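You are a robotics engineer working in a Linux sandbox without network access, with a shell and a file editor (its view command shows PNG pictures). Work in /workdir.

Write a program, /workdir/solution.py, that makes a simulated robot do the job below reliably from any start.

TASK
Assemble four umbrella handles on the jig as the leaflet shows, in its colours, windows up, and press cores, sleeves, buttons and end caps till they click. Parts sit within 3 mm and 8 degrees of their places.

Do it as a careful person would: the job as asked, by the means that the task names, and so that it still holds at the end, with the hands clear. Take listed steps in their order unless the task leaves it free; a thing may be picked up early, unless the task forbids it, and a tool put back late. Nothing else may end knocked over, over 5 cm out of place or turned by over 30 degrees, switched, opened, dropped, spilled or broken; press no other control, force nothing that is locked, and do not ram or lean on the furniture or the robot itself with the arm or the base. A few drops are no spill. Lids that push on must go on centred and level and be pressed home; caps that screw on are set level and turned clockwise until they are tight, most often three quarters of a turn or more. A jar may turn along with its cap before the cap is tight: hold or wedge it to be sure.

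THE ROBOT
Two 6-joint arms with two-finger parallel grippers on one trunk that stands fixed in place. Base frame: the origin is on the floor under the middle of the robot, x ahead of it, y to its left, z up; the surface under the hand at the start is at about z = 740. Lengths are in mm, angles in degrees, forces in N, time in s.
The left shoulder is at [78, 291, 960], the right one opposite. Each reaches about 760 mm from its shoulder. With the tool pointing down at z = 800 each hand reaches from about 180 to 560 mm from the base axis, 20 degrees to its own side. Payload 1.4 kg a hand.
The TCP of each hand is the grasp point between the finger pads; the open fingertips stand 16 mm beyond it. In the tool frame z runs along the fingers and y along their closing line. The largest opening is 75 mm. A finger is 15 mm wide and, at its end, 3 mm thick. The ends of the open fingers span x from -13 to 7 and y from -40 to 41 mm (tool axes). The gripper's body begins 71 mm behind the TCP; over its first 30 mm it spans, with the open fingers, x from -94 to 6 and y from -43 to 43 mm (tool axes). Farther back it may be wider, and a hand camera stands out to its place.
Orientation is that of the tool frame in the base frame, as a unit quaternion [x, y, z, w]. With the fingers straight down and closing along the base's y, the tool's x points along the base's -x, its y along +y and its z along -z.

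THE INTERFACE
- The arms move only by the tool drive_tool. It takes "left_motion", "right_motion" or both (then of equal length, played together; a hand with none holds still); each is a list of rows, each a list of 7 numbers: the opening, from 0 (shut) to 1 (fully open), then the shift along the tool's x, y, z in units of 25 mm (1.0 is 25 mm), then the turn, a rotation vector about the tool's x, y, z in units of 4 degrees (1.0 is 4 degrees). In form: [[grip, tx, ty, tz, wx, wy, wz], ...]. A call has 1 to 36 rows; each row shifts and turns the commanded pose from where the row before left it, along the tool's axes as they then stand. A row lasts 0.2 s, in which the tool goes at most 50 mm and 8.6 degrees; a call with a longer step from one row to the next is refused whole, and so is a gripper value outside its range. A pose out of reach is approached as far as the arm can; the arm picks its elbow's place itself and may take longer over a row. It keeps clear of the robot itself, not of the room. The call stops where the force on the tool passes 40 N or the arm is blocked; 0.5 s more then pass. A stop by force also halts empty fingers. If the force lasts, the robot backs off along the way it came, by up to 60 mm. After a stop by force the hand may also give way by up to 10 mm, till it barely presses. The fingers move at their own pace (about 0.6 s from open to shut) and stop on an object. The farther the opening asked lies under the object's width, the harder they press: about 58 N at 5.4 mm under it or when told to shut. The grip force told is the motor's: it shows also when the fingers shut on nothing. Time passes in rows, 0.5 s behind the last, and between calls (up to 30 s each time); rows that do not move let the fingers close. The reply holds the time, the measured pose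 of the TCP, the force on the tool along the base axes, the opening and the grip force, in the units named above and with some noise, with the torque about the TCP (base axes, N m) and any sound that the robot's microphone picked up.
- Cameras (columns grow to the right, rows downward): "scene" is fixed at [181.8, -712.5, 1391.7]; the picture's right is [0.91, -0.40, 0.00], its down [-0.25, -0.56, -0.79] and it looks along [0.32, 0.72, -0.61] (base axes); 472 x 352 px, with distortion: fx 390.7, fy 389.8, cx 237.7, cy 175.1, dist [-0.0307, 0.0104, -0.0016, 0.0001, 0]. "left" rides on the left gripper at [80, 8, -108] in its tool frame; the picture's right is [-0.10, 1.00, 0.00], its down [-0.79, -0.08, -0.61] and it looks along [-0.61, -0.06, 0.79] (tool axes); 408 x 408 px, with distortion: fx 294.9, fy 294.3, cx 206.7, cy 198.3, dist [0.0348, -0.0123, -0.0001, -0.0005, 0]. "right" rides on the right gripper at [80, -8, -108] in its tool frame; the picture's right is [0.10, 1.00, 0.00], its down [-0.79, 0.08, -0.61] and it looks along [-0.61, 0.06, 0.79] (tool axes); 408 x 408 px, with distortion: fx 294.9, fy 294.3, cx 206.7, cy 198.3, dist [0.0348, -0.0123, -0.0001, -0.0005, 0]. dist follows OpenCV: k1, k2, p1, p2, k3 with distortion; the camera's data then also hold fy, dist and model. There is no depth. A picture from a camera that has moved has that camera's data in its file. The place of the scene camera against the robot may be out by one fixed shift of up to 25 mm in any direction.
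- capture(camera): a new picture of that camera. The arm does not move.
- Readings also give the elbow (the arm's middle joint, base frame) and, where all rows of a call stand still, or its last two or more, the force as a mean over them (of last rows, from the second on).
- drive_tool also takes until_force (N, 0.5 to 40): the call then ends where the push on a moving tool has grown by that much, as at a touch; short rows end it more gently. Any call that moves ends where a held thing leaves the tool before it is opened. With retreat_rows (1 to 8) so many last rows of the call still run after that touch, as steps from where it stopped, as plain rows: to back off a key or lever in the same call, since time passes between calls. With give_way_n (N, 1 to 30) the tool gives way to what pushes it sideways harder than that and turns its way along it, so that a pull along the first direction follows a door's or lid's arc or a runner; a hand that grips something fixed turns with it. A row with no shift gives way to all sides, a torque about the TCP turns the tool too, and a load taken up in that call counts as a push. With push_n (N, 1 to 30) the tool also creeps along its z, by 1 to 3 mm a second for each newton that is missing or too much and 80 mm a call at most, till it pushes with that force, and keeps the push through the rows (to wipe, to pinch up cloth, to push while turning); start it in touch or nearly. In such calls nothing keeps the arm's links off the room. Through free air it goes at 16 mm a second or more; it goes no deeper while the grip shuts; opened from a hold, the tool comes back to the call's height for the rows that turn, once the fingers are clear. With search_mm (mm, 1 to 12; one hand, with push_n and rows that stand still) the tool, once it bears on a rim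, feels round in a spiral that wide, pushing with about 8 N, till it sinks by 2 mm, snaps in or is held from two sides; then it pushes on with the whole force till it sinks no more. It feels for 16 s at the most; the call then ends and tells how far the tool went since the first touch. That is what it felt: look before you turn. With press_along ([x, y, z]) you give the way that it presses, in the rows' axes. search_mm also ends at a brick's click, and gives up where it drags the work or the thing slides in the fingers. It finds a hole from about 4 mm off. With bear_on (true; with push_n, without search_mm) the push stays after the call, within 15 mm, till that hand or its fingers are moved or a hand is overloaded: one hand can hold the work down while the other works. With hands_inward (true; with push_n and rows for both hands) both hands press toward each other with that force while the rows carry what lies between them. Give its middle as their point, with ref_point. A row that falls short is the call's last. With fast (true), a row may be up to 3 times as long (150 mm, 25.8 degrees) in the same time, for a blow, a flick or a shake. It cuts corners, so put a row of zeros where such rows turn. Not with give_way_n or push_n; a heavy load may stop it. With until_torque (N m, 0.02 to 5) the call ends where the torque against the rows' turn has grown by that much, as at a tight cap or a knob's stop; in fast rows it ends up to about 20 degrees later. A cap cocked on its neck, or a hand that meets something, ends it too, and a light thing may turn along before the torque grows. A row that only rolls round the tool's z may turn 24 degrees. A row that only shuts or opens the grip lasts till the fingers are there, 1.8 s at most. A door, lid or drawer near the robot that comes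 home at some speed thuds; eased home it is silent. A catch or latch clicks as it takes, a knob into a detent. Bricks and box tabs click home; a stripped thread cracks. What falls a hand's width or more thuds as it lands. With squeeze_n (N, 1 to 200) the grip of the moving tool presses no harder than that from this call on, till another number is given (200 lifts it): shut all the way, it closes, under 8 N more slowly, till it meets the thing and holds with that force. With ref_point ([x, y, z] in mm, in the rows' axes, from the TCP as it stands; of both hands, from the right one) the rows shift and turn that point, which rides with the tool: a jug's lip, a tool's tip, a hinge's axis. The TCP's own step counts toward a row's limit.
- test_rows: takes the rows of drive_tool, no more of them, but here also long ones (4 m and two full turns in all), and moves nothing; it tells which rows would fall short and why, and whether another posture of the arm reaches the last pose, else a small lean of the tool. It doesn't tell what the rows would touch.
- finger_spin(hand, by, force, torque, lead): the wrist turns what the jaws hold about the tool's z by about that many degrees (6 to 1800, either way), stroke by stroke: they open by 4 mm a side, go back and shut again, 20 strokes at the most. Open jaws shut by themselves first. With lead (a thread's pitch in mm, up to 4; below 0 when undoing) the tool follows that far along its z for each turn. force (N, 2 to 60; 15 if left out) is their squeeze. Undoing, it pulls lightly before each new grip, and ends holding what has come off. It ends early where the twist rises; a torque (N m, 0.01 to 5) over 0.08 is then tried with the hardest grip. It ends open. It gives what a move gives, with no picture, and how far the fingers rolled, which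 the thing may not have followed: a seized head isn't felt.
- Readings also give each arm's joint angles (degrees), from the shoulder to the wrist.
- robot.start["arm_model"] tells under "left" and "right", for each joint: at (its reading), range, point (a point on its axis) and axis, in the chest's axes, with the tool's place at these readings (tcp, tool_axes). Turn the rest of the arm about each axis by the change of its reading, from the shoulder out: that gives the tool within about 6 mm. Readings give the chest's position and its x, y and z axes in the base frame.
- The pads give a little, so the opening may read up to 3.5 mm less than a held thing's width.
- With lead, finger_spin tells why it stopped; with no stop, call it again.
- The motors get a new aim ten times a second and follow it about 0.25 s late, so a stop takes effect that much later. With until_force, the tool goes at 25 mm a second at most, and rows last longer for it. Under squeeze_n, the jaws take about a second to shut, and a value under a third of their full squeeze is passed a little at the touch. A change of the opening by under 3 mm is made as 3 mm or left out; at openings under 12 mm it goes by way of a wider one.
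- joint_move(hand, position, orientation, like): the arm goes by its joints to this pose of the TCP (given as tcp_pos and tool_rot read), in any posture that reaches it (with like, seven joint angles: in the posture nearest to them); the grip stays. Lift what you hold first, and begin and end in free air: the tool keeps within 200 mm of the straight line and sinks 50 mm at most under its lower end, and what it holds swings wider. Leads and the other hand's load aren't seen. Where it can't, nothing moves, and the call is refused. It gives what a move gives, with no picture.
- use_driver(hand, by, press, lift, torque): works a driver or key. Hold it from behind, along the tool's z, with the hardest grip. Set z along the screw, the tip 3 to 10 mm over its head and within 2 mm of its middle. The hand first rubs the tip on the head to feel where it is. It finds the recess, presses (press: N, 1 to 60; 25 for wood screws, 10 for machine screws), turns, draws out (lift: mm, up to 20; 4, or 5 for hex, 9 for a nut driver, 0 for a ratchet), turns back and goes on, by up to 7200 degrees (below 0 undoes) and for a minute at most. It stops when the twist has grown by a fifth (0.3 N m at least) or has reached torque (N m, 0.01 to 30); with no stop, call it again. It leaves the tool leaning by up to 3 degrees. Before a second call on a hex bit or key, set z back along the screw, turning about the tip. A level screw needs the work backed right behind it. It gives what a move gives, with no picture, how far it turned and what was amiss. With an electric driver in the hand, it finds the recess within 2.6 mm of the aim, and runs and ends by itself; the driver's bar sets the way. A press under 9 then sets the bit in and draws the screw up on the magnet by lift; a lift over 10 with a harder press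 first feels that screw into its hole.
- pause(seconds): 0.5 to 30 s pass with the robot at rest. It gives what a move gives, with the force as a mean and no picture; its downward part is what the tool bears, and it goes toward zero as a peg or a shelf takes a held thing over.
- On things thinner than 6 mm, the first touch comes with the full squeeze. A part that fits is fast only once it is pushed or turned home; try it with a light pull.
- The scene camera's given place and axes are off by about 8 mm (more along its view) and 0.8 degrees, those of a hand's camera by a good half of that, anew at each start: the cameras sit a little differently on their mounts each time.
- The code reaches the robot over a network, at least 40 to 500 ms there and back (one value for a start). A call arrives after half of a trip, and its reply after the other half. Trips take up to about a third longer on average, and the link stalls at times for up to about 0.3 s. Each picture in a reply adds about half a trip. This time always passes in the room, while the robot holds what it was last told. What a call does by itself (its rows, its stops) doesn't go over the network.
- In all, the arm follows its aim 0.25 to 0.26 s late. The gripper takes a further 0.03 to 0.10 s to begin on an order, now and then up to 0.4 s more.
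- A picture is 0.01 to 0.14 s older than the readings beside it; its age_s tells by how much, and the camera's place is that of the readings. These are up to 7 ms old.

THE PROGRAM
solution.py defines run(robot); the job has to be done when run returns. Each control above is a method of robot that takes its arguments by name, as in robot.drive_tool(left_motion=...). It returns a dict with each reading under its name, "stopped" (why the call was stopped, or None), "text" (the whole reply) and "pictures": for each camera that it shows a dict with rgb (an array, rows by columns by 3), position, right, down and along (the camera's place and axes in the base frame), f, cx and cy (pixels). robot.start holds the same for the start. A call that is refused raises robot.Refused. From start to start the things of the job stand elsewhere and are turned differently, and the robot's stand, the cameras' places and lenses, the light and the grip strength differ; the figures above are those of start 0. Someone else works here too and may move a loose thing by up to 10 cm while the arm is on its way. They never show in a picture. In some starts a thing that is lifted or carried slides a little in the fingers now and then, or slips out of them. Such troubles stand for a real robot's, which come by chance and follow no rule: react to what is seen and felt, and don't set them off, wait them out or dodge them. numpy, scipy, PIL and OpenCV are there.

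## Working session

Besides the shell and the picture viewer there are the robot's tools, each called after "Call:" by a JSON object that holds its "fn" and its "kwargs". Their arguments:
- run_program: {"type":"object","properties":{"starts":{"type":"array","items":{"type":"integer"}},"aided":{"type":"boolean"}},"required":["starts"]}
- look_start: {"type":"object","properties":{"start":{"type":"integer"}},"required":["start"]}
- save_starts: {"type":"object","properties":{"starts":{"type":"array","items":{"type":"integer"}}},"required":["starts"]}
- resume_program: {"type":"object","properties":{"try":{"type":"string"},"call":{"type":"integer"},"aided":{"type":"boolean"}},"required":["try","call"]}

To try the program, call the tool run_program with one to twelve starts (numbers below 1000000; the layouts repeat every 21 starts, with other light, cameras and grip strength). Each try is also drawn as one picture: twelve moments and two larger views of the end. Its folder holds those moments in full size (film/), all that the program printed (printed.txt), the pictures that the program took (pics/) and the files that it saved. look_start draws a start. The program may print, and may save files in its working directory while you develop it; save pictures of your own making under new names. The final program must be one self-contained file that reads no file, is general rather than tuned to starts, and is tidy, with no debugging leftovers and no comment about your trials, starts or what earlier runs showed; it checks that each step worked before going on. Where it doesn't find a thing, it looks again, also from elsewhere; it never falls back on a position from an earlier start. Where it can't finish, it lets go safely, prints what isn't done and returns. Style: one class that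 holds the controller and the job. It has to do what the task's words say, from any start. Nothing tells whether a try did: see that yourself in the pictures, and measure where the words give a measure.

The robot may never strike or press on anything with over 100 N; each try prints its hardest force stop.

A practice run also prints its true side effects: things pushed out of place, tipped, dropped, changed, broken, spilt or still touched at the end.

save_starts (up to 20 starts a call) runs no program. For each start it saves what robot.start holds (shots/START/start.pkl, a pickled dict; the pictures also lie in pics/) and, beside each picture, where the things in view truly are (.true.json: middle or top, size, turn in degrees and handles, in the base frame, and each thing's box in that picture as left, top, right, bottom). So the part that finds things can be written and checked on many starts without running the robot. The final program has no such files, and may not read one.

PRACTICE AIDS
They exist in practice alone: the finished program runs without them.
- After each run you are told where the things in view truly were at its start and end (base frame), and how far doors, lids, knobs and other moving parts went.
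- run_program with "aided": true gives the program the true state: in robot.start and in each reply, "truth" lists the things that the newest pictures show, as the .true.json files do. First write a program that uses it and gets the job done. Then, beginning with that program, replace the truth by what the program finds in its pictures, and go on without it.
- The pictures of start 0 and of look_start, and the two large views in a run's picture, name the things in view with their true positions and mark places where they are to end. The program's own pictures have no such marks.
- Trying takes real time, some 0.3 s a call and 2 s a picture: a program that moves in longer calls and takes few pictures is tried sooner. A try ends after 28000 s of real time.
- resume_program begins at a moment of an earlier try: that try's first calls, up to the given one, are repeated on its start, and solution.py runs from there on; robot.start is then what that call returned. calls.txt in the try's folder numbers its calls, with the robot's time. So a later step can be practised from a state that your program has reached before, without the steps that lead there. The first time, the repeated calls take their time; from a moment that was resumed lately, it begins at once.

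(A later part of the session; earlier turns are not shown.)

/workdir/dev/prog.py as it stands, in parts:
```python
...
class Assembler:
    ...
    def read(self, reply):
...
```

```bash
cd /workdir && cat > tmp/a16.py <<'E'
import re,sys
kind=sys.argv[1]
import glob
for f in sys.argv[2:]:
  for path in sorted(glob.glob(f'runs/{f}/out.txt')):
    txt=open(path).read()
    for blk in re.split(r'(?m)^== ',txt):
        if blk.startswith(kind) and 'mount[' in blk:
            out=[]; L=blk.split('mount[')[1].split('\n')
            for l in L:
                m=re.search(r'slide (\S+) \((\S+) (\S+)\) r.*-> (\S+) \((\S+) (\S+)\)',l)
                if m: out.append(' [%s,%s>%s(%s,%s)'%(m[2],m[3],m[4],m[5],m[6]))
                m=re.search(r'nudge \(2.2, 1.3\) (\S+) \((\S+) (\S+)\)',l)
                if m: out.append('n%s'%m[1] if abs(float(m[1])-float(out[-1].split('>')[1].split('(')[0]))<1 else 'N%s(%s,%s)'%(m[1],m[2],m[3]))
                if 'entered' in l: out.append(' IN'); break
            g=re.findall(r'grip\[\d+\] gap \S+ Q (\S+) \[(.*?)\]',blk); q=re.findall(r'locate.* Q (\S+)',blk)
            print(path.split('/')[1],blk.split(' t ')[0],'locQ',q[-1],'gripQ',g[-1][0],g[-1][1].split()[:3],''.join(out))
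E
python tmp/a16.py cap '024*' '022*' | cut -c1-420
```

```text
024_start0 cap 0  call 601 locQ 0.33 gripQ 0.72 ['0.43', '0.15', '-0.19']  [0.7,-0.8>7.3(0.3,-0.6)N5.0(-0.1,0.6) [-0.5,-0.3>4.8(0.4,-0.1)n4.9 [-0.5,-1.5>8.2(0.0,-1.1)N5.0(0.2,0.7) [-1.0,-1.4>8.9(-1.6,-5.3)n9.4 [-1.0,0.2>8.5(0.5,-1.8)n8.7 [-1.6,-0.0>8.4(-0.1,-1.1)N6.7(1.3,-0.7) [-2.3,0.9>8.1(-2.1,-1.7)n8.7 [-2.3,1.5>8.8(-2.2,-1.2)n9.1 [-0.5,1.3>4.2(0.5,0.2)n4.5 [-1.8,2.3>8.2(-1.6,0.6)n8.5 [-1.2,0.1>8.6(-1.0,-3.4)n9.0 
024_start0 cap 0  call 707 locQ 0.63 gripQ 0.72 ['-0.45', '0.13', '-0.27']  [0.1,-0.5>6.4(0.1,-0.4)N4.3(0.7,0.7) [-0.5,-1.4>4.6(0.7,-0.4)n4.4 [-0.9,-2.1>9.4(-0.3,-5.3)n9.5 [-1.3,0.4>7.6(0.5,-1.6)n7.4 [-1.4,0.9>5.9(1.0,-0.6)N4.0(1.6,0.1) [-1.8,0.9>4.1(1.1,-0.2)n4.1 [-3.1,1.1>8.0(-2.5,-2.1)n8.3 [-3.0,1.6>8.4(-2.8,-1.2)n8.7 [-1.4,1.4>3.9(1.3,0.4)n3.7 [-2.0,1.2>8.6(-0.8,-2.1)n8.6 [-2.1,1.7>8.7(-0.9,-1.8)n8.8 [-2.5,3.3>9.
024_start0 cap 0  call 849 locQ 0.51 gripQ 0.74 ['0.48', '0.16', '-0.27']  [0.5,-0.6>4.0(0.6,0.2)n3.9 [-0.3,-0.8>4.1(1.1,0.2)n4.0 [-0.7,-1.4>9.1(-0.5,-5.2)n9.2 [-0.6,0.1>6.0(0.9,-0.2)N3.6(1.1,0.9)
024_start11 cap 3  call 620 locQ 0.69 gripQ 0.71 ['-1.59', '0.08', '0.19']  [-0.1,-0.3>5.7(1.4,-3.8)n5.8 [-0.4,0.6>6.0(2.2,-4.4)n5.4 [-1.1,1.9>4.6(0.8,-0.5)n4.4 [-1.9,1.8>4.7(0.8,-2.0)N3.3(-0.5,-1.4) IN
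024_start13 cap 1  call 433 locQ 0.76 gripQ 0.79 ['0.12', '0.01', '-0.16']  [-0.1,-0.5>1.4(0.5,-0.0) IN
024_start14 cap 0  call 486 locQ 0.67 gripQ 0.78 ['-0.84', '-0.05', '0.28']  [0.2,-0.5>3.3(0.0,0.0) IN
024_start21 cap 0  call 526 locQ 0.63 gripQ 0.78 ['1.04', '0.03', '0.18']  [0.1,-0.3>5.8(-0.4,-1.0)n5.8 [0.1,-0.4>3.5(0.1,-0.4)n3.8 [0.6,0.8>3.4(0.3,-0.0)n3.8 [-1.0,-0.1>7.1(-0.6,-1.5)N5.8(0.2,-1.3) [-1.4,1.3>5.9(-0.4,-0.8)N3.4(0.8,0.2) [-2.1,1.3>5.9(-0.1,-1.0)N3.7(0.5,0.1) [-2.4,2.2>7.5(-2.2,-0.7)n7.9 [-1.5,2.2>8.0(-2.1,-0.3)n8.2 [1.2,0.6>3.6(0.6,-0.3)n3.6 [-0.7,2.7>5.1(0.0,0.8)N3.0(1.1,0.6) IN
024_start3 cap 1  call 345 locQ 0.71 gripQ 0.83 ['0.26', '0.05', '-0.41']  [1.2,-1.0>2.0(0.7,0.0) IN
024_start32 cap 3  call 473 locQ 0.65 gripQ 0.71 ['-0.56', '0.13', '0.46']  [-0.0,-0.9>5.8(-1.7,-1.0)N4.6(-1.4,-0.4) [0.8,-0.5>5.7(-1.6,-0.7)N2.7(-1.8,0.7) IN
024_start4 cap 0  call 531 locQ 0.78 gripQ 0.73 ['0.16', '0.03', '-0.11']  [-0.2,-0.7>3.6(-0.2,-0.9)N1.6(-0.1,-0.4) IN
024_start5 cap 1  call 266 locQ 0.69 gripQ 0.85 ['-0.07', '0.13', '0.04']  [0.2,-0.2>1.2(0.6,0.2) IN
024_start9 cap 1  call 451 locQ 0.69 gripQ 0.80 ['-0.', '0.02', '0.48']  [0.4,-0.4>5.6(0.4,-0.1)N2.3(0.6,1.3) IN
022_start0 cap 2  call 3667 locQ 0.48 gripQ 0.69 ['0.18', '0.03', '-0.3']  [0.2,1.0>2.8(1.1,-0.1) IN
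022_start14 cap 1  call 2122 locQ 0.61 gripQ 0.80 ['0.32', '-0.07', '0.38']  [-0.1,0.1>6.6(0.0,2.4)n6.6 [0.6,-0.5>6.2(0.6,1.3)n6.1 [0.1,-0.5>5.7(0.2,1.4)n5.6 [-0.9,-0.5>6.4(-0.7,1.4)n6.2 [0.3,-1.7>5.5(0.2,0.8)n5.5 [0.1,-1.2>5.1(0.3,0.5)n5.0 [-0.6,-1.0>6.2(-0.8,1.1)n5.9 [-0.3,-0.7>5.5(0.3,1.0)n5.6 [-1.0,-0.2>6.5(0.2,1.6)n6.5 [-2.3,-0.2>6.6(-1.9,1.7)n6.8 [2.0,-1.1>4.8(1.5,0.1)n5.0 [-1.0,-0.0>6.7(-0.7,1.2)n6.5
022_start14 cap 1  call 2239 locQ 0.76 gripQ 0.81 ['-0.89', '-0.08', '1.1']  [0.5,0.4>5.4(0.8,1.4)n5.7 [0.7,-0.6>4.3(0.8,0.9)n4.7 [1.1,-0.1>5.1(0.7,1.0)n5.2 [-0.2,0.2>6.3(-0.3,1.4)n5.8 [0.5,-1.0>4.4(0.2,0.5)n4.4 [0.4,-0.7>4.3(1.0,0.5)n4.7 [-1.0,-1.2>4.6(-0.0,-0.2)N3.1(1.1,0.5) IN
022_start14 cap 2  call 2348 locQ 0.74 gripQ 0.80 ['-1.19', '-0.03', '0.23']  [1.4,0.4>6.1(1.0,1.6)n6.0 [0.9,-0.0>5.7(0.9,0.9)n5.5 [0.6,0.2>6.7(1.4,1.9)n7.1 [0.6,-0.1>6.0(0.5,2.2)n5.7 [-0.2,0.3>5.4(1.1,1.0)n5.2 [1.2,0.2>5.7(1.0,1.2)n5.8 [0.5,-0.2>5.0(1.4,1.0)n4.7 [-1.8,0.4>6.5(-0.3,1.3)n6.5 [0.4,-0.9>4.9(1.3,0.3)n4.6 [0.4,-0.9>4.7(0.9,0.9)n4.8 [0.9,-0.5>5.9(1.9,1.0)n5.8 [0.2,-0.6>4.7(0.7,0.7)n4.9
022_start14 cap 2  call 2464 locQ 0.73 gripQ 0.80 ['-0.49', '-0.03', '-0.19']  [0.2,0.7>5.2(1.1,1.1)n5.4 [0.7,0.0>5.0(1.1,0.5)n4.7 [-0.0,0.5>5.8(1.6,1.4)n5.8 [0.3,0.5>5.5(1.2,2.0)n5.6 [0.1,-0.0>5.6(0.5,1.4)n5.7 [0.4,0.1>5.7(1.7,1.1)n5.7 [-0.2,0.6>5.9(0.5,1.7)n5.5 [0.4,-0.5>5.1(1.1,1.0)n5.2 [0.1,-0.2>5.7(1.1,1.2)n5.9 [-0.2,0.3>6.2(-0.2,2.0)n6.3 [0.2,-0.3>6.9(1.5,2.2)n6.7 [1.0,-0.9>6.2(1.2,1.6)n6.6
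022_start14 cap 2  call 2577 locQ 0.72 gripQ 0.68 ['0.22', '-0.04', '-0.89']  [0.7,0.8>8.1(1.7,-4.5)n8.3 [-1.7,-2.6>7.9(0.5,-7.5)n8.6 [0.3,-2.0>8.4(2.5,-6.9)n8.5 [-2.3,-2.8>7.5(1.4,-6.6)n7.5 [-1.7,-3.0>8.0(1.0,-7.1)n8.4 [-1.0,0.1>8.1(1.8,-4.9)n8.6 [-2.0,-2.7>7.8(0.9,-6.5)n8.1 [-2.0,-3.4>8.1(0.8,-8.3)n8.3 [-1.2,-2.3>8.2(1.4,-7.3)n8.4 [-1.8,-3.7>7.4(2.3,-7.5)n7.9 [-1.4,-2.6>8.1(2.4,-7.6)n8.3 [-1.5,-3.2>7.9(1.3,-8.0)n8.
022_start14 cap 2  call 2707 locQ 0.73 gripQ 0.82 ['-0.17', '-0.01', '0.2']  [-0.2,0.7>6.6(1.4,2.2)n6.6 [1.5,-0.1>6.7(2.2,2.3)n6.7 [3.1,-0.5>7.0(3.7,2.1)n7.0 [1.1,-0.3>5.2(1.2,1.3)n5.2 [1.7,-0.1>6.0(2.0,1.9)n6.4 [0.6,-0.3>5.4(0.9,1.5)n5.6 [1.1,-0.2>5.7(1.0,2.1)n6.2 [0.6,-0.3>6.3(1.9,1.8)n6.5 [2.0,-0.6>5.8(2.7,0.9)n5.9 [1.2,-0.2>5.7(1.8,1.8)n5.6 [1.4,-0.5>6.0(2.2,0.9)n5.8 [1.5,-0.2>6.8(3.3,1.6)n6.7
022_start14 cap 2  call 2842 locQ 0.71 gripQ 0.65 ['1.45', '-0.02', '-0.28']  [-1.1,-1.5>6.6(2.5,-7.2)n7.1 [-1.4,-3.6>7.2(1.6,-9.7)n7.4 [-1.1,-2.4>7.6(1.9,-9.2)n7.5 [-1.6,-4.4>7.0(0.6,-9.4)n7.2 [-1.4,-2.7>7.7(2.4,-8.3)n7.7 [-1.4,-5.0>7.9(1.7,-10.5)n7.9 [-1.4,-4.1>7.1(1.1,-9.5)n7.2 [-1.8,-2.6>7.6(1.4,-7.6)n7.9 [-1.4,-3.2>8.0(2.5,-8.4)n8.1 [-0.8,-4.7>7.2(1.7,-9.9)n7.3 [-1.3,-4.0>7.4(3.1,-9.7)n7.8 [-1.5,-5.4>7.9(2.4,-11
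022_start14 cap 2  call 2952 locQ 0.74 gripQ 0.78 ['-0.07', '0.', '-1.27']  [3.5,5.6>5.3(3.3,4.7)n5.0 [2.7,7.1>4.6(2.1,3.7)n4.8 [2.6,4.2>5.5(2.1,1.8)n4.9 [1.9,4.8>5.6(2.7,2.3)n4.7 [2.0,6.3>4.9(2.6,3.1)n4.8 [4.2,9.3>4.9(4.5,6.6)n4.6 [-0.0,-3.7>5.8(0.4,-5.2)n5.4 [2.8,8.6>4.8(4.1,6.0)n4.7 [2.6,9.4>4.9(3.9,6.1)n4.9 [-0.8,-5.0>5.5(0.3,-5.2)n5.9 [3.6,5.8>5.8(2.9,2.7)n4.9 [3.2,5.3>5.8(3.4,1.9)n5.9
022_start14 cap 2  call 3067 locQ 0.64 gripQ 0.59 ['1.21', '-0.02', '-1.32']  [-3.0,-4.7>7.7(0.3,-9.9)n8.2 [-3.4,-5.6>7.9(0.2,-10.7)n8.0 [-1.6,-4.9>7.9(1.1,-9.7)n7.8 [-2.0,-5.0>7.6(1.8,-10.2)n8.1 [-2.1,-4.6>7.5(1.2,-9.9)n7.7 [-1.5,-3.5>7.4(1.3,-8.7)n7.6 [-0.1,-2.3>7.3(3.5,-6.8)n7.1 [-2.5,-5.9>7.5(0.8,-11.1)n7.8 [-0.6,-5.1>7.4(2.0,-9.3)n7.7 [-2.4,-3.8>6.9(0.5,-8.8)n7.3 [-1.1,-1.9>7.4(1.8,-6.0)n7.3 [-2.8,-4.6>7.3(0.3,-
022_start14 cap 3  call 3181 locQ 0.83 gripQ 0.82 ['0.61', '-0.', '-1.72']  [-0.7,-3.1>6.7(0.2,-9.1)n7.3 [-0.7,-2.3>4.9(0.1,-1.3)N3.5(0.2,-0.8) [-0.9,-5.0>7.5(-0.2,-11.4)n8.1 [-1.7,-3.4>6.9(-0.5,-10.2)n7.4 [-2.5,-3.6>7.4(-0.8,-10.5)n7.6 [-2.2,-3.4>6.7(-0.8,-10.4)n7.6 [-2.5,-4.1>6.4(-0.9,-9.9)n6.9 [-1.0,-3.3>6.9(-0.3,-9.0)n7.3 [-1.7,-3.9>6.9(-1.0,-11.3)n7.5 [-1.8,-3.0>6.2(-1.2,-9.1)n7.0 [-2.2,-2.6>5.0(-0.1,-1.6)n4.5 [
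022_start14 cap 3  call 3296 locQ 0.57 gripQ 0.45 ['1.26', '0.07', '-1.25']  [-1.8,-3.4>7.4(0.2,-10.2)n8.2 [-1.6,-3.8>8.3(0.6,-10.1)n8.5 [-1.9,-4.2>8.6(-0.1,-10.3)n8.8 [-2.0,-4.4>7.9(-0.4,-11.0)n8.1 [-0.7,-2.6>8.2(0.7,-9.3)n8.5 [-1.3,-3.4>8.3(0.6,-9.2)n8.6 [-1.9,-3.6>7.4(0.6,-9.8)n8.0 [-1.3,-3.8>8.0(0.7,-9.9)n8.3 [-2.2,-4.0>8.0(-0.1,-11.0)n8.5 [-2.0,-3.3>7.4(0.1,-10.4)n7.9 [-0.5,-2.6>8.2(0.5,-9.7)n8.6 [-1.5,-6.1>8.2(
022_start14 cap 3  call 3406 locQ 0.68 gripQ 0.64 ['-0.36', '-0.', '-1.33']  [-1.4,-3.4>6.9(1.3,-11.0)n7.3 [-1.5,-4.2>7.5(1.3,-11.7)n8.1 [1.5,-2.1>7.4(3.5,-9.1)n7.7 [-1.1,-4.7>7.3(2.1,-12.3)n7.3 [-0.1,-3.3>7.4(1.6,-11.8)n7.9 [1.1,-1.0>7.6(3.2,-9.0)n7.7 [-1.0,-2.8>7.2(1.7,-10.7)n7.9 [-1.4,-2.8>7.6(1.1,-10.4)n7.9 [-1.0,-1.7>7.7(0.5,-9.9)n8.2 [-0.6,-1.8>7.5(1.0,-10.4)n7.8 [-0.4,-2.9>7.7(0.7,-10.5)n8.1 [1.0,-1.9>7.8(3.2,
022_start14 cap 3  call 3527 locQ 0.52 gripQ 0.64 ['0.89', '-0.19', '0.09']  [-0.7,0.6>6.0(0.6,3.2)n5.1 [2.7,-0.1>5.5(4.9,2.4)N3.7(4.5,4.3) [-0.5,2.3>4.9(0.4,6.5)n4.4 [2.2,-2.6>6.5(3.2,0.0)N3.3(0.9,2.2) [0.8,0.9>5.2(2.2,5.2)N3.8(1.0,6.4) [-1.7,5.8>5.4(0.3,9.6)n5.7 [-0.7,4.1>5.9(1.3,7.6)N4.9(1.6,7.8) [-2.5,4.7>5.6(-1.7,6.0)n5.4 [-1.1,4.4>6.2(0.3,6.3)n5.6 [-2.8,0.1>5.9(-2.2,4.6)N4.0(-2.2,4.9) [-0.3,-0.1>6.1(1.4,3.2)n5.
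022_start14 cap 3  call 3720 locQ 0.69 gripQ 0.80 ['-0.54', '0.03', '0.58']  [0.2,0.8>7.1(0.7,3.7)N5.8(0.3,4.3) [2.0,-1.3>6.4(2.7,1.2)n6.1 [0.6,-0.2>6.8(1.3,1.3)n6.6 [0.4,-0.2>6.6(-0.1,2.7)n6.6 [-1.9,2.3>7.1(-1.8,3.5)n7.0 [-6.4,1.1>7.2(-5.6,2.8)n7.4 [0.1,0.0>6.7(1.4,2.3)n6.6 [0.3,-0.3>6.1(0.7,1.2)n6.1 [-0.2,-0.3>6.2(1.0,1.3)n6.2 [0.7,-1.9>6.3(2.8,-0.1)N4.0(0.7,0.8) [-1.9,-0.2>6.9(-0.9,1.6)N5.8(0.3,1.8) [0.3,-0.8>5.8(
022_start2 cap 0  call 1410 locQ 0.68 gripQ 0.77 ['-0.09', '0.07', '0.19']  [0.0,1.0>6.3(0.8,-2.0)n6.6 [-0.0,0.6>5.5(0.8,-1.4)N3.4(1.5,-0.9) [0.1,0.7>5.5(1.3,-1.6)n5.0 [-0.7,1.3>7.6(0.2,-2.9)n7.1 [0.0,1.2>5.6(0.8,-2.0)n5.7 [0.4,1.8>7.6(0.7,-5.8)n7.8 [-0.5,1.2>5.7(0.5,-1.4)N2.8(1.7,-1.1) IN
022_start2 cap 1  call 1505 locQ 0.75 gripQ 0.74 ['-0.06', '-0.', '0.38']  [-0.5,0.8>6.5(-1.2,-3.4)n6.7 [0.3,0.6>5.0(0.7,-1.9)N2.1(1.4,-1.4) IN
022_start2 cap 2  call 1553 locQ 0.57 gripQ 0.79 ['-0.34', '-0.01', '0.05']  [-0.1,0.7>6.1(-0.7,-2.6)n6.2 [-0.1,0.3>5.0(-0.6,-1.7)N2.7(0.2,-0.6) IN
022_start2 cap 3  call 1605 locQ 0.66 gripQ 0.75 ['-0.65', '0.02', '-0.43']  [-0.8,1.0>4.9(-0.8,-1.3)N2.5(0.4,-0.1) IN
022_start5 cap 0  call 2517 locQ 0.65 gripQ 0.84 ['0.14', '0.13', '0.41']  [-0.7,1.2>7.5(-2.5,-3.4)n7.6 [-0.3,0.7>7.2(-0.3,-2.0)N5.8(0.5,-1.6) [-0.1,1.0>7.5(0.1,-2.8)n7.4 [-0.1,1.3>6.7(-0.3,-1.7)n6.2 [-0.3,1.3>6.7(-0.2,-2.1)N4.7(1.1,-0.9) [0.0,1.5>6.3(-0.0,-1.6)N2.8(0.9,-0.6) IN
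022_start5 cap 2  call 2596 locQ 0.68 gripQ 0.82 ['0.64', '0.08', '0.15']  [0.0,1.1>4.2(-0.8,0.1)N2.0(-0.2,-0.3) IN
022_start5 cap 3  call 2639 locQ 0.63 gripQ 0.74 ['-0.29', '0.16', '-0.59']  [-0.8,1.3>4.7(-4.0,1.6)n5.0 [-1.5,1.7>5.3(-5.0,1.5)n5.2 [-0.8,0.6>5.2(-3.6,0.2)n5.3 [-1.4,1.0>5.0(-3.7,0.8)n5.1 [0.4,0.7>5.3(-2.0,0.0)n5.1 [-2.0,3.6>5.2(-5.1,3.1)n5.4 [-0.9,0.8>5.5(-4.0,0.4)n5.6 [-2.2,4.4>5.3(-4.7,4.5)n5.6 [-0.7,2.0>5.1(-4.1,2.3)n5.3 [0.0,1.0>5.1(-2.5,1.1)n5.3 [0.2,1.0>5.3(-2.2,1.5)n5.4 [0.4,0.9>3.4(-0.5,0.9)n2.8 IN
```

```bash
cd /workdir && python tmp/a16.py core '024*' | cut -c1-520;  python tmp/a16.py sleeve '024*' | cut -c1-420; awk '/== core 1  call 143/,/== core 1  call 240/' runs/024_start13/out.txt | grep -E "jig|grip|locate|pick" | cut -c1-150
```

```text
024_start0 core 0  call 148 locQ 0.57 gripQ 0.47 ['0.12', '-0.29', '-0.25']  [0.1,0.3>4.6(-0.5,0.2) IN
024_start11 core 3  call 106 locQ 0.50 gripQ 0.50 ['0.27', '-0.24', '-0.21']  [-0.1,0.1>4.2(-0.0,0.2) IN
024_start13 core 1  call 143 locQ 0.54 gripQ 0.43 ['-0.7', '0.03', '0.55']  [0.0,0.6>7.8(0.3,0.2)n7.8 [0.1,0.5>8.4(0.6,-0.1)n8.7 [-1.0,0.5>9.8(0.1,-0.5)N8.5(1.0,-0.1) [-1.2,1.0>10.3(-1.6,-0.7)n10.3 [-1.1,2.6>9.6(-0.6,1.0)N8.2(0.8,0.8) [-0.6,2.5>8.5(0.6,0.9)n8.6 [-1.6,2.0>10.4(-1.2,1.1)n10.6 [-1.0,-0.3>9.1(0.5,-0.6)n8.8 [-0.8,3.1>9.5(0.1,1.4)n8.7 [-2.0,-0.5>10.4(-2.1,-1.2)n10.4 [-0.1,3.7>10.2(-0.1,3.4)n10.3 [-0.6,-0.5>10.2(-0.6,-0.6)n10.1
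024_start13 core 1  call 240 locQ 0.54 gripQ 0.48 ['-0.03', '0.2', '-0.47']  [0.4,0.2>5.7(0.7,0.0) IN
024_start14 core 0  call 101 locQ 0.53 gripQ 0.47 ['-0.38', '-0.17', '0.2']  [-0.2,0.3>7.9(-0.8,-0.9)N4.0(-0.3,-0.2) IN
024_start21 core 0  call 141 locQ 0.52 gripQ 0.47 ['0.73', '0.07', '-0.02']  [-0.0,0.3>4.3(0.8,-0.5) IN
024_start3 core 1  call 124 locQ 0.56 gripQ 0.47 ['-0.6', '-0.05', '0.09']  [-0.3,0.2>3.9(0.2,0.7) IN
024_start32 core 3  call 101 locQ 0.51 gripQ 0.51 ['0.38', '-0.01', '-0.22']  [-0.8,-0.2>4.9(-0.3,-0.4) IN
024_start4 core 0  call 100 locQ 0.52 gripQ 0.48 ['1.3', '-0.05', '-1.2']  [-0.2,0.5>7.4(-0.2,-0.8)N2.4(0.6,-0.3) IN
024_start5 core 1  call 75 locQ 0.44 gripQ 0.34 ['0.06', '-0.22', '0.51']  [0.2,0.0>9.0(-0.5,-0.7)n8.3 [0.4,0.8>4.6(-0.5,1.0) IN
024_start9 core 1  call 78 locQ 0.49 gripQ 0.40 ['-0.66', '-0.03', '0.25']  [0.1,0.2>4.8(0.5,1.4) IN
024_start0 sleeve 0  call 266 locQ 0.60 gripQ 0.63 ['-0.01', '0.2', '0.78']  [0.2,0.8>26.2(-0.5,1.8) IN
024_start11 sleeve 3  call 194 locQ 0.60 gripQ 0.66 ['-0.87', '0.14', '-0.46']  [0.0,0.6>28.9(0.2,-2.7)n29.6 [-0.2,1.6>28.9(0.5,-0.9)n29.0 [-0.7,2.7>28.7(1.2,-0.9)N25.2(-0.7,1.3) IN
024_start11 sleeve 3  call 349 locQ 0.67 gripQ 0.70 ['-0.15', '-0.11', '-0.58']  [-0.1,0.9>29.9(-1.6,-3.2)n30.1 [0.3,1.7>28.5(-0.2,-0.6)n28.8 [0.5,3.1>26.7(-0.9,1.0) IN
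024_start13 sleeve 1  call 323 locQ 0.68 gripQ 0.70 ['0.19', '0.01', '-1.82']  [0.3,1.0>27.6(0.1,1.5)N25.6(0.4,1.5) IN
024_start14 sleeve 0  call 183 locQ 0.61 gripQ 0.66 ['-0.14', '-0.01', '0.56']  [0.2,0.6>29.0(-0.0,-0.6)n29.3 [-0.3,1.1>25.9(-0.4,0.6) IN
024_start21 sleeve 0  call 246 locQ 0.63 gripQ 0.66 ['-0.21', '0.12', '-0.21']  [-0.3,0.9>25.9(-0.1,0.7) IN
024_start3 sleeve 1  call 240 locQ 0.71 gripQ 0.75 ['-0.49', '0.02', '-0.82']  [0.1,1.1>25.8(-0.9,0.4) IN
024_start32 sleeve 3  call 179 locQ 0.65 gripQ 0.67 ['0.05', '-0.17', '0.21']  [0.0,1.0>24.7(0.5,2.0) IN
024_start4 sleeve 0  call 189 locQ 0.61 gripQ 0.66 ['-0.33', '0.1', '-0.45']  [-0.1,0.9>26.1(0.6,1.4) IN
024_start5 sleeve 1  call 160 locQ 0.72 gripQ 0.74 ['0.16', '0.16', '0.06']  [-0.3,0.8>25.1(-0.3,0.6) IN
024_start9 sleeve 1  call 168 locQ 0.70 gripQ 0.74 ['-0.11', '0.01', '0.11']  [-0.1,0.9>26.3(0.1,0.7) IN
  pick[148] left cost 1.8 w 33.2 open 47.2 [  4.7   1.1   6.5 -10.   -6.    0.5] tool [-11.  -8.  -3.]
   locate[151] core Q 0.61 [ 8.57  7.52 -2.14  1.69  2.76  0.61]  | true sprung core (306 -176 767) yaw 178.0 tilt 90
   locate[153] core Q 0.62 [ 0.13 -1.   -0.05  0.61 -0.21  0.39]  | true sprung core (306 -176 767) yaw 178.0 tilt 90
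   locate[155] core Q 0.54 [-0.99 -1.25  0.78  0.44 -0.03  0.27]  | true sprung core (306 -176 767) yaw 178.0 tilt 90
   grip[160] gap 33.3 Q 0.44 [-0.83  0.15  0.7   0.74  1.81 -0.86] 
   grip[162] gap 33.3 Q 0.47 [-0.63  0.12  0.46  1.21  2.   -0.76] 
   jig[162] True Q 0.71 [-0.31  1.63 -0.49  0.84 -0.18  0.04]
   grip[165] gap 33.3 Q 0.46 [-0.6   0.08  0.4  -0.28  1.94 -0.65] 
   jig[165] True Q 0.68 [-0.09  0.27 -0.05  0.14  0.02  0.04]
   grip[167] gap 33.3 Q 0.42 [-0.74  0.1   0.56  0.03  1.76 -0.64] 
   jig[167] True Q 0.73 [-0.37 -0.46 -0.1   0.15 -0.01 -0.08]
   grip[170] gap 33.3 Q 0.45 [-0.87  0.13  0.73  0.57  1.67 -0.64] 
   jig[170] True Q 0.72 [ 0.14  0.11 -0.12  0.08 -0.02  0.01]
   grip[185] gap 33.3 Q 0.45 [-0.57  0.05  0.41 -0.28  1.92 -0.43] 
   jig[185] True Q 0.69 [-0.09  0.27 -0.35  0.36 -0.11 -0.14]
   grip[200] gap 33.3 Q 0.46 [-0.72  0.06  0.53  0.35  1.81 -0.35] 
   jig[200] True Q 0.71 [-0.21  0.15 -0.19  0.2  -0.03 -0.07]
   grip[214] gap 33.3 Q 0.43 [-0.7   0.03  0.55 -1.38  1.85 -0.32] 
   jig[214] True Q 0.71 [ 0.03  0.77 -0.39  0.3  -0.04 -0.02]
```

```bash
cd /workdir && grep -l "slipped" runs/*/out.txt; grep -c SLID runs/02[0-4]*/out.txt | grep -v ":0"; grep -h "REPLY" runs/02[0-4]*/out.txt | sed -E 's/.*REPLY //; s/[0-9.-]+/N/g' | sort | uniq -c | sort -rn | head -20; python tmp/a16.py catch '024*' | cut -c1-420; python tmp/a16.py button '024*' | cut -c1-300
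```

```text
runs/020_start1/out.txt:1
runs/020_start11/out.txt:2
runs/021_start18/out.txt:4
runs/021_start2/out.txt:2
runs/021_start4/out.txt:1
runs/022_start0/out.txt:5
runs/022_start14/out.txt:4
runs/022_start2/out.txt:1
runs/022_start5/out.txt:9
runs/024_start0/out.txt:3
runs/024_start14/out.txt:2
   2052 hardest press of base, trunk or arm so far: N N
     91 heard: snap
     22 ['heard: snap'] ['heard']
     11 the left forearm leant on something, up to N N | stopped in row N (left hand): the arm was blocked; the commanded pose is now the measured one
     11 the left forearm leant on something, up to N N
     11 heard: snap | hardest press of base, trunk or arm so far: N N
      4 the left forearm leant on something, up to N N | stopped in row N (left hand): the force on the tool passed its limit at N N (the readings are from after the stop); the commanded pose is now the mea
      4 left hand out of reach, approached as far as the arm can: row N (row N: the arm would meet the robot's body; short by N mm and N degrees)
      3 the left forearm leant on something, up to N N | hardest press of base, trunk or arm so far: N N | stopped in row N (left hand): the arm was blocked; the commanded pose is now the measured one
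      3 right hand out of reach, approached as far as the arm can: row N (row N: the arm would meet the robot's body; short by N mm and N degrees)
      3 ['stopped in row N (left hand): the arm was blocked; the commanded pose is now the measured one'] []
      2 the left forearm leant on something, up to N N | stopped in row N (left hand): the arm was blocked (forearm on something outside); the commanded pose is now the measured one
      1 the left forearm leant on something, up to N N | stopped in row N (left hand): the force on the tool passed its limit at N N (the readings are from after the stop); the commanded pose is now the meas
      1 the left forearm leant on something, up to N N | hardest press of base, trunk or arm so far: N N
      1 stopped in row N (left hand): the held thing left the tool; the commanded pose is now the measured one
      1 right hand out of reach, approached as far as the arm can: row N (row N: the arm can't take that pose from this posture; short by N mm and N degrees) | hardest press of base, trunk or arm so far: 
      1 heard: snap | stopped in row N (right hand): the arm was blocked; the commanded pose is now the measured one
024_start0 catch 0  call 205 locQ 0.61 gripQ 0.56 ['0.01', '-0.01', '0.01']  [-0.2,-0.6>21.0(1.3,-0.7)n21.0 [-0.6,0.3>21.4(0.9,0.6)n21.3 [-1.0,-0.1>21.1(0.6,-0.0)n21.2 [-1.5,0.2>21.8(0.9,-0.4)n21.7 [-1.8,0.0>17.5(0.3,-0.8) IN
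024_start11 catch 3  call 148 locQ 0.63 gripQ 0.59 ['-0.88', '-0.13', '-0.52']  [-0.3,0.2>21.7(0.9,1.1)n21.7 [-1.3,-0.7>16.8(-0.4,-0.2) IN
024_start13 catch 1  call 291 locQ 0.69 gripQ 0.64 ['-0.11', '-0.05', '0.15']  [-0.0,-0.5>17.2(0.7,-0.6) IN
024_start14 catch 0  call 147 locQ 0.64 gripQ 0.67 ['-0.84', '-0.14', '0.8']  [1.0,0.2>17.6(1.0,-0.7) IN
024_start21 catch 0  call 196 locQ 0.62 gripQ 0.63 ['0.23', '-0.02', '0.43']  [0.0,0.4>21.5(0.9,0.6)n21.5 [-0.3,-0.6>21.3(-0.1,-1.2)n21.4 [-1.6,0.2>17.4(-0.4,-0.7) IN
024_start3 catch 1  call 167 locQ 0.72 gripQ 0.66 ['0.39', '-0.03', '-0.01']  [0.1,0.1>21.8(1.5,-0.4)n21.7 [-0.6,0.6>17.3(1.5,-0.4) IN
024_start32 catch 3  call 147 locQ 0.66 gripQ 0.68 ['-0.45', '-0.07', '0.4']  [0.3,0.1>13.4(-1.0,-0.2) IN
024_start4 catch 0  call 143 locQ 0.67 gripQ 0.65 ['-0.74', '-0.02', '-0.49']  [0.0,0.3>22.0(2.6,-0.6)n21.9 [-0.6,-0.2>18.0(0.4,-1.0) IN
024_start5 catch 1  call 126 locQ 0.63 gripQ 0.60 ['-0.4', '0.08', '-0.27']  [-0.1,-0.2>17.8(1.1,-0.7) IN
024_start9 catch 1  call 120 locQ 0.66 gripQ 0.61 ['-0.2', '-0.11', '0.49']  [-0.0,0.2>21.9(1.4,-0.5)n21.9 [-0.5,0.2>21.3(0.8,-0.1)n21.1 [-1.2,0.3>17.4(-0.4,-0.2) IN
024_start0 button 0  call 386 locQ 0.78 gripQ 0.58 ['-0.', '0.25', '0.33']  [-11.6,0.7>5.1(-11.4,0.7) [-10.5,0.6>7.6(-12.5,0.5) [-0.1,-0.2>0.4(0.8,-0.4)n-0.1 IN
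024_start0 button 0  call 534 locQ 0.89 gripQ 0.21 ['-0.02', '0.', '0.1']  [-16.0,0.5>6.5(-15.7,0.4) [-12.6,0.2>7.0(-13.5,0.3) [-0.2,0.0>2.4(-0.0,-0.6)n2.2 IN
024_start11 button 3  call 419 locQ 0.68 gripQ 0.69 ['0.07', '-0.38', '1.27']  [-14.7,-0.7>4.9(-14.7,-0.6) [-13.3,-0.5>5.1(-14.1,-1.4) [1.2,-0.3>1.4(-1.6,0.6)n1.5 IN
024_start11 button 3  call 553 locQ 0.90 gripQ 0.67 ['0.06', '-0.02', '0.11']  [-12.6,1.3>5.0(-12.2,2.4) [-10.7,2.5>10.0(-10.0,2.7) [1.3,1.0>3.7(1.9,2.1)n3.7 [-2.2,-1.2>2.0(0.0,0.5)n1.5 IN
024_start13 button 1  call 377 locQ 0.58 gripQ 0.60 ['-0.02', '0.04', '-0.01']  [-10.2,-0.6>4.4(-8.7,-1.4) [-8.4,-1.4>8.7(-8.0,-1.6) [-0.2,-0.1>3.3(2.0,-1.6)N1.4(-1.2,0.1) IN
024_start14 button 0  call 261 locQ 0.81 gripQ 0.65 ['0.', '-0.09', '-0.29']  [-13.4,-0.8>3.7(-11.6,-1.7) [-11.9,-1.7>9.2(-12.9,-1.0) [-0.5,-0.2>0.9(-1.6,-0.1)n0.9 IN
024_start14 button 0  call 430 locQ 0.92 gripQ 0.81 ['-0.05', '-0.02', '-0.04']  [-12.3,-0.5>3.5(-13.4,-0.1) [-13.9,-0.0>10.6(-13.9,0.1) [0.1,-0.2>1.7(-0.0,-1.1)n1.7 IN
024_start21 button 0  call 316 locQ 0.76 gripQ 0.65 ['-0.', '0.78', '-0.65']  [-10.1,0.3>5.0(-9.2,0.2) [-8.4,0.1>7.4(-7.9,0.1) [0.0,-0.1>0.5(1.1,0.2)n-0.3 IN
024_start21 button 0  call 478 locQ 0.85 gripQ 0.76 ['0.06', '-0.04', '0.08']  [-13.5,-0.1>5.0(-12.9,-0.7) [-12.0,-0.8>4.9(-13.5,-0.3) [0.1,-0.1>0.7(-0.4,-0.3)n0.6 IN
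024_start3 button 1  call 286 locQ 0.62 gripQ 0.61 ['-0.04', '0.03', '-0.01']  [-10.1,-1.5>6.5(-8.7,-2.2) [-6.3,-2.4>8.0(-6.0,-2.7) [-1.3,0.6>1.2(0.6,-0.2)n0.6 IN
024_start32 button 3  call 242 locQ 0.65 gripQ 0.67 ['-0.', '-0.52', '-0.24']  [-9.9,-0.1>4.9(-9.1,0.6) [-8.0,0.7>8.9(-5.0,1.5) [0.2,0.4>1.0(1.2,1.6)n0.8 IN
024_start32 button 3  call 416 locQ 0.86 gripQ 0.68 ['-0.01', '-0.03', '0.']  [-12.2,-1.4>5.1(-10.8,-0.4) [-9.3,-0.3>2.9(-13.3,-3.0) [-0.5,-0.2>1.7(1.1,1.5)n1.3 IN
024_start4 button 0  call 262 locQ 0.74 gripQ 0.65 ['-0.', '0.74', '-0.56']  [-11.8,-0.1>5.1(-12.3,-0.4) [-11.3,-0.5>5.8(-12.4,0.8) [0.2,-0.2>-0.0(0.7,-0.1)n-0.4 IN
024_start4 button 0  call 467 locQ 0.91 gripQ 0.63 ['0.02', '0.', '0.']  [-12.0,1.8>3.9(-10.7,1.5) [-10.8,1.5>8.6(-11.3,3.1) [-0.1,-0.0>1.5(0.4,-0.6)n1.3 IN
024_start5 button 1  call 206 locQ 0.68 gripQ 0.58 ['0.1', '0.06', '0.07']  [-9.1,0.8>6.1(-8.6,0.2) [-6.8,0.0>8.3(-5.2,-0.2) [0.3,-0.8>3.1(1.7,-1.6)N1.9(-1.1,0.1) IN
024_start9 button 1  call 237 locQ 0.59 gripQ 0.68 ['-0.', '-1.03', '-0.46']  [-11.3,0.0>5.9(-10.6,-0.3) [-8.9,-0.5>8.3(-8.1,-0.3) [-0.2,-0.1>1.2(0.8,-0.5)n0.5 IN
024_start9 button 1  call 396 locQ 0.64 gripQ 0.70 ['0.14', '0.06', '0.1']  [-10.0,0.7>3.9(-9.1,0.9) [-9.3,1.0>7.5(-9.3,1.6) [0.2,-0.1>1.8(-0.0,-0.2)n2.2 IN
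```

```bash
cd /workdir && grep -l "held thing left" runs/*/out.txt; grep -h -B8 -A8 "held thing left" runs/02*/out.txt | cut -c1-170; for s in 0 14; do grep -n -B2 -A1 SLID runs/024_start$s/out.txt | cut -c1-150; done
```

```text
runs/016_start3/out.txt
runs/022_start0/out.txt
      black button (411 -168 744) yaw 125 tilt 2 s1.03
      yellow button (268 67 744) yaw 62 tilt 0 s0.86
  inspect[2589] white button (355 -6 744) yaw -9 tilt 2 s0.83 -> (359 -9 742) yaw -10 tilt 2 s0.80 | no truth near
  pick[2589] left cost 0.9 w 11.2 open 25.2 [ -0.8   0.   16.5   0.  -10.    0. ] tool [  1.  -9. -10.]
   locate[2591] button Q 0.80 [-5.12  2.6   4.69 -0.4   1.23  1.01]  | no truth near
   locate[2593] button Q 0.81 [-1.03  1.23  1.84 -1.35  1.58 -0.25]  | no truth near
   locate[2595] button Q 0.78 [-0.51 -0.08 -0.11 -0.37  0.38  0.66]  | no truth near
   settle 1.38 in 6
   [2603] REPLY stopped in row 7 (left hand): the held thing left the tool; the commanded pose is now the measured one
Trying again: the arm met something on its way
   in move < pick < fit_part < persist call 2603
== button 1  call 2606 t 3404 cpu 186 MB 287
  inspect[2612] white button (355 -5 750) yaw 0 tilt 0 s0.80 -> (370 -22 744) yaw 166 tilt 2 s0.75 | no truth near
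  pick[2612] left cost 1.1 w 11.2 open 25.2 [ -4.2   0.   16.6   0.  -30.    0. ] tool [ -3. -32. -14.]
   locate[2614] button Q 0.67 [-1.74  4.77  0.68 -1.15  3.86  2.77]  | no truth near
   locate[2616] button Q 0.76 [-2.58  0.94  2.41  0.41  1.53 -1.43]  | no truth near
   locate[2618] button Q 0.53 [-0.8   0.2   0.1  -0.19  1.36  0.29]  | no truth near
279-   floor 3.82
280-   settle 1.99 in 6
281:   grip[554] gap 10.1 Q 0.81 [ 0.65 -0.14 -0.73  0.35  8.32 -0.21] SLID
282-  mount[554]
283:   grip[556] gap 10.1 Q 0.55 [-1.55  0.07  1.47  0.87  1.91 -0.58] SLID
284-   jig[556] True Q 0.72 [ 0.56  1.15  0.14  0.14 -0.01  0.28]
--
288-   touch 2.50
289-   slide 4.0 (-12.6 0.2) r[-0.   0.4  0.1] -> 7.0 (-13.5 0.3) r[0.1 1.2 0.1]
290:   grip[563] gap 10.1 Q 0.39 [-0.87  0.03  1.64  0.16 -2.64 -0.02] SLID
291-   jig[563] True Q 0.68 [-0.21  0.24  0.46  0.04  0.04  0.04]
41-   locate[90] catch Q 0.52 [-1.63 -0.2   1.3  -0.03 -0.8   0.87]  | true beige catch (587 -23 753) yaw 151.0 tilt 0
42-   settle 0.82 in 2
43:   grip[95] gap 16.1 Q 0.54 [ 1.93 -0.43 -0.61 -2.36 -1.76  1.85] SLID
44-   settle 0.58 in 0
--
134-   locate[248] button Q 0.39 [-0.42 -0.47 -0.12 -0.3  -0.26  0.38]  | true red button (526 -234 746) yaw 94.0 tilt 90
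135-   settle 0.66 in 4
136:   grip[255] gap 15.6 Q 0.85 [ 0.22 -3.42 -0.03 -2.6   0.35  0.76] SLID
137-   settle 0.55 in 0
```

```bash
cd /workdir && cat src/f_find.py
```

```text
    # ------------------------------------------------------------------------------ finding things

    def loose(self, kind=None, colour=None):
        return [thing for thing in self.things
                if thing.slot is None and kind in (None, thing.kind.name) and colour in (None, thing.colour)]

    def forget(self, things):
        self.things = [thing for thing in self.things if not any(thing is other for other in things)]

    def wanted(self, kind, colour):
        """How many parts of a kind and colour are neither on the jig nor known to lie anywhere."""
        return kind.colours.count(colour) - sum(thing.kind is kind and thing.colour == colour for thing in self.things)

    def surroundings(self, skip=None):
        """Everything known to stand on the table, but one thing."""
        return combine([(thing.pose, thing.kind.shape) for thing in self.loose() if thing is not skip]
                       + [(fixture.pose, fixture.shape) for fixture in self.fixtures] + [(self.jig, self.work)])

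    def sweep(self):
        """Pictures of the whole table from both hands, each time from other places."""
        views, (swing, twirl) = [], ((0, 0), (-4, -25), (-2, 20))[self.sweeps % 3]
        self.sweeps += 1
        for hand, arm in self.arms.items():
            arm.opening = 75.
            self.park(hand)
        for station in np.add(SWEEP, (0, swing, 0, 0, twirl)):
            self.drive({hand: [(inverse(hand, around(hand, *station))[0], 1.)] for hand in HANDS}, 1)
            views += [self.look(hand) for hand in HANDS]
        return views

    def viewpoints(self, place, count, hands=HANDS, skip=None):
        """A hand, and tool poses from which its camera sees a place from near by and from different sides."""
        scene, options = self.surroundings(skip), []
        poses = np.array([shift(*place) @ rotation @ shift(10 + .1 * back, 0, -105 - back) for rotation in OUTLOOKS for back in (0, 30)])
        poses = poses[apply(poses, hand_points(75))[..., 2].min(1) > SAFE_HEIGHT - 8]
        for hand in hands:
            lines = (poses @ self.arms[hand].camera)[:, :3, 3] - place
            costs = self.awkwardness(hand, poses) / 2 + ((np.degrees(np.arccos(unit(lines)[:, 2])) - 30) / 20) ** 2
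            costs += norm(lines, axis=1) / 40 + self.chance.uniform(0, .6, len(poses))
            for depth in (0, 6):
                costs += 5 * hidden(lines, scene.planes @ shift(*place + (0, 0, 3 - depth)), -.5)
            chosen, total = [], 0
            for _ in range(count):
                best = np.argmin(costs)
                chosen, total = chosen + [poses[best]] * int(np.isfinite(costs[best])), total + costs[best]
                costs += 8 * np.exp(-(norm(unit(lines) - unit(lines[best]), axis=1) / .4) ** 2)
            options.append((total, hand, chosen))
        return min(options, key=lambda option: option[0])[1:]

    def look_at(self, place, count=1, hands=HANDS, skip=None):
        hand, poses = self.viewpoints(place, count, hands, skip)
        self.make_room(hand)
        self.arms[hand].opening, views = 75., []
        for pose in poses:
            self.travel(hand, pose)
            views.append(self.look(hand))
        return views

    def calibrate(self, views):
        """Calibrates cameras and arms on the fingers and the jig; gives the further views that it took."""
        more = []
        for hand, side in zip(HANDS, (1, -1)):
            own = [view for view in views if view.hand == hand]
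            self.calibrate_camera(hand, own[:7])
            self.balance_colours(hand, own)
            sights = 0
            for x, y in ((-15, 60), (-15, -20), (-60, 20), (50, 60), (-15, 130), (-100, 60)):
                for view in self.look_at(apply(self.jig, (x, side * y, 0)), 2, [hand]) if sights < 4 else []:
                    sights += self.sight_jig(view) if sights else self.find_jig(view)
                    more.append(view)
            if not sights and not any(self.find_jig(view) for view in own[::-1]):
                raise RuntimeError('the jig is not to be seen')
        return more

    def survey(self):
        """Finds all the parts that are not yet on the jig."""
        views = self.sweep()
        if self.sweeps == 1:
            views += self.calibrate(views)
        for x, y in ((45, 110), (45, 0), (45, -110), (-25, -80), (-25, 80)):
            views += self.look_at(apply(self.jig, (x, y, -32)))
        for view in views:
            self.place_view(view)
        self.take_stock(views)

    def take_stock(self, views):
        self.forget(self.loose())
        self.map_table(views)
        for kind in sorted(self.kinds.values(), key=lambda kind: -kind.area[1] - 1000 * kind.round):
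            for colour in dict.fromkeys(kind.colours):
                self.things += self.spot(views, kind, colour, self.wanted(kind, colour), .3)

    def inspect(self, thing):
        """Looks closely at where a thing should be; tells whether it lies there or near by, and forgets it if not."""
        self.forget([thing])
        for _ in range(3):
            place = thing.pose[:3, 3]
            views = self.look_at(place, 2)
            for fixture in self.fixtures:
                if views and len(fixture.shape.edges) and (np.abs(apply(inv(fixture.pose), place)) < (65, 145, 30)).all():
                    fixture.pose = (self.find_tray(views[:1], fixture.pose) or fixture).pose
            for found in self.spot(views, thing.kind, thing.colour, 1, .3, place):
                symmetries = [np.eye(4)] if thing.kind.round else thing.kind.grasps.symmetries
                pose = max((found.pose @ symmetry for symmetry in symmetries), key=lambda pose: np.trace(inv(thing.pose) @ pose))
                confirmed = thing.score > .42 and norm(untwist(inv(thing.pose) @ pose)) < 25
                thing.pose, thing.score, thing.doubt = pose, found.score, upright_doubt(pose, (4, 4, 2.5), (2, 2, 4))
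                if found.score > (.42 if confirmed else .55):
                    self.things.append(thing)
                    return True
        self.blanks.append(thing)
        return False

    def map_table(self, views):
        """Works out where the table is bare, and where the holders and the leaflet stand."""
        votes = {name: np.zeros(CELLS.shape[:2]) for name in ('seen', 'table', 'wood', 'white')}
        for view in views:
            pixels, seen = in_sight(view, CELLS)
            tones = sample(view.tone, pixels)
            for name in votes:
                votes[name] += seen if name == 'seen' else seen & painted(tones, name)
        self.bare = cv2.morphologyEx(np.uint8(votes['table'] > .35 * votes['seen']), cv2.MORPH_OPEN, np.ones((5, 5)))
        self.top = cv2.convexHull(np.float32(CELLS[self.bare > 0, :2]))
        self.wall = self.top[..., 1].max() + 5
        wood = (votes['wood'] > .5 * votes['seen']) & (votes['seen'] > 1)
        behind = (apply(inv(self.jig), CELLS)[..., 0] > 50) & (votes['table'] < 1) & (votes['white'] > .5 * votes['seen'])
        self.wood, self.fixtures = CELLS[wood], []
        for mask, rise in ((wood, (0, 0, 10)), (behind, (100, 0, 280))):
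            count, labels = cv2.connectedComponents(cv2.morphologyEx(np.uint8(mask), cv2.MORPH_OPEN, np.ones((3, 3))))
            for cells in (CELLS[labels == label, :2] for label in range(1, count)):
                if len(cells) > 120:
                    centre, size, angle = cv2.minAreaRect(np.float32(cells))
                    pose = shift(*centre, TABLE + 10) @ turn('z', angle + 90 * (size[0] > size[1]))
                    foot = np.insert(cv2.convexHull(np.float32(cells))[:, 0], 2, TABLE, axis=1)
                    foot = foot if len(foot) < 9 else np.insert(cv2.boxPoints((centre, size, angle)), 2, TABLE, axis=1)
                    tray = abs(min(size) - 86) < 9 and self.find_tray(views, pose)
                    self.fixtures.append(tray or Record(pose=np.eye(4), shape=plain([np.vstack([foot, foot + rise])])))

    @staticmethod
    def find_tray(views, guess):
        """The holder with two rails if it stands near a pose, else None."""
        model, doubt = tray_shape(), spread([4, 4, 2], [.5, .5, 2])
        near = sorted(views, key=lambda view: np.abs(apply(inv(view.pose), guess[:3, 3]) - (0, -40, 200)) @ (1, 1, .5))[:2]
        fits = [(fit(sharpen(view), model, inv(view.pose) @ guess @ turn('z', flip), doubt, reach=12, widths=(4, 3, 2, 1.4, 1)), view)
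                for view in near for flip in (0, 180)]
        result, view = max(fits, key=lambda pair: pair[0].quality * pair[0].support ** .2)
        return Record(pose=view.pose @ result.pose, shape=model) if result.quality > .6 else None

    def floor(self, kind, place):
        """The height of what a part would lie on at a place; a round part hides most of its holder."""
        if kind.round:
            return TABLE + 10 * (np.sum(norm((self.wood - place)[:, :2], axis=1) < 55) > 40)
        heights = TABLE + np.arange(0, 26.)
        ground = combine([(fixture.pose, fixture.shape) for fixture in self.fixtures] + [(self.jig, PLATE)])
        return heights[distance(np.c_[np.tile(place[:2], (len(heights), 1)), heights - .5], ground) <= 0].max()

    def spot(self, views, kind, colour, count, least, near=None):
        """Up to so many parts of a kind and colour that these views show with at least some score, the likeliest first."""
        scene, masks, groups, things = self.surroundings(), [patches(view, colour) for view in views] * (count > 0), [], []
        if kind.name == 'core':
            masks = [cv2.morphologyEx(np.uint8(mask), cv2.MORPH_CLOSE, np.ones((5, 5))) > 0 for mask in masks]
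        level, size = apply(kind.rests[0], kind.middle)[2], np.sqrt(kind.area[1])

        def exposed(view, place):
            points = apply(inv(view.pose), [place + (0, 0, 4)])
            return in_sight(view, place)[1] and not hidden(points, scene.planes @ view.pose, -1)[0]

        def votes(group):
            place = group[0].place
            return len(group) - sum(exposed(view, place) and not cv2.getRectSubPix(np.uint8(mask), (17, 17), in_sight(view, place)[0]).any()
                                    for view, mask in zip(views, masks))

        found = [blob for view, mask in zip(views, masks) for blob in blobs(view, mask, TABLE + 5 + level, *kind.area)]
        for blob in sorted(found, key=lambda blob: blob.range):
            blob.floor = self.floor(kind, blob.place)
            blob.place = on_level(blob.view, blob.pixel, blob.floor + level)[0]
            inside = cv2.pointPolygonTest(self.top, tuple(blob.place[:2]), True) > 4
            if inside and (near is None or norm(blob.place - near) < 130) and exposed(blob.view, blob.place):
                group = next((group for group in groups if norm(group[0].place - blob.place) < 9 + size / 4), None)
                if group is None:
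                    groups.append([blob])
                elif all(other.view is not blob.view for other in group):
                    group.append(blob)
        for vote, group in sorted(((votes(group), group) for group in groups), key=lambda pair: -pair[0])[:2 * count + 5]:
            if vote > 0:
                score, pose = identify(kind, group[:3], group[0].floor, kind.rests + kind.leaning * int(group[0].floor > TABLE + 9))
                score += .025 * min(vote - 3, 2) - (0 if near is None else min(norm((pose[:3, 3] - near)[:2]) / 200, .2))
                score -= .15 * sum(near is None and blank.kind is kind and norm((blank.pose - pose)[:3, 3]) < 15 for blank in self.blanks)
                things.append(Record(kind=kind, colour=colour, pose=pose, slot=None, sides=None, score=score,
                                     doubt=upright_doubt(pose, (4, 4, 2.5), (2, 2, 4))))
        chosen = []
        for thing in sorted(things, key=lambda thing: -thing.score):
            if thing.score > least and all(norm((thing.pose - other.pose)[:3, 3]) > .7 * size for other in chosen):
                chosen.append(thing)
        return chosen[:count]
```

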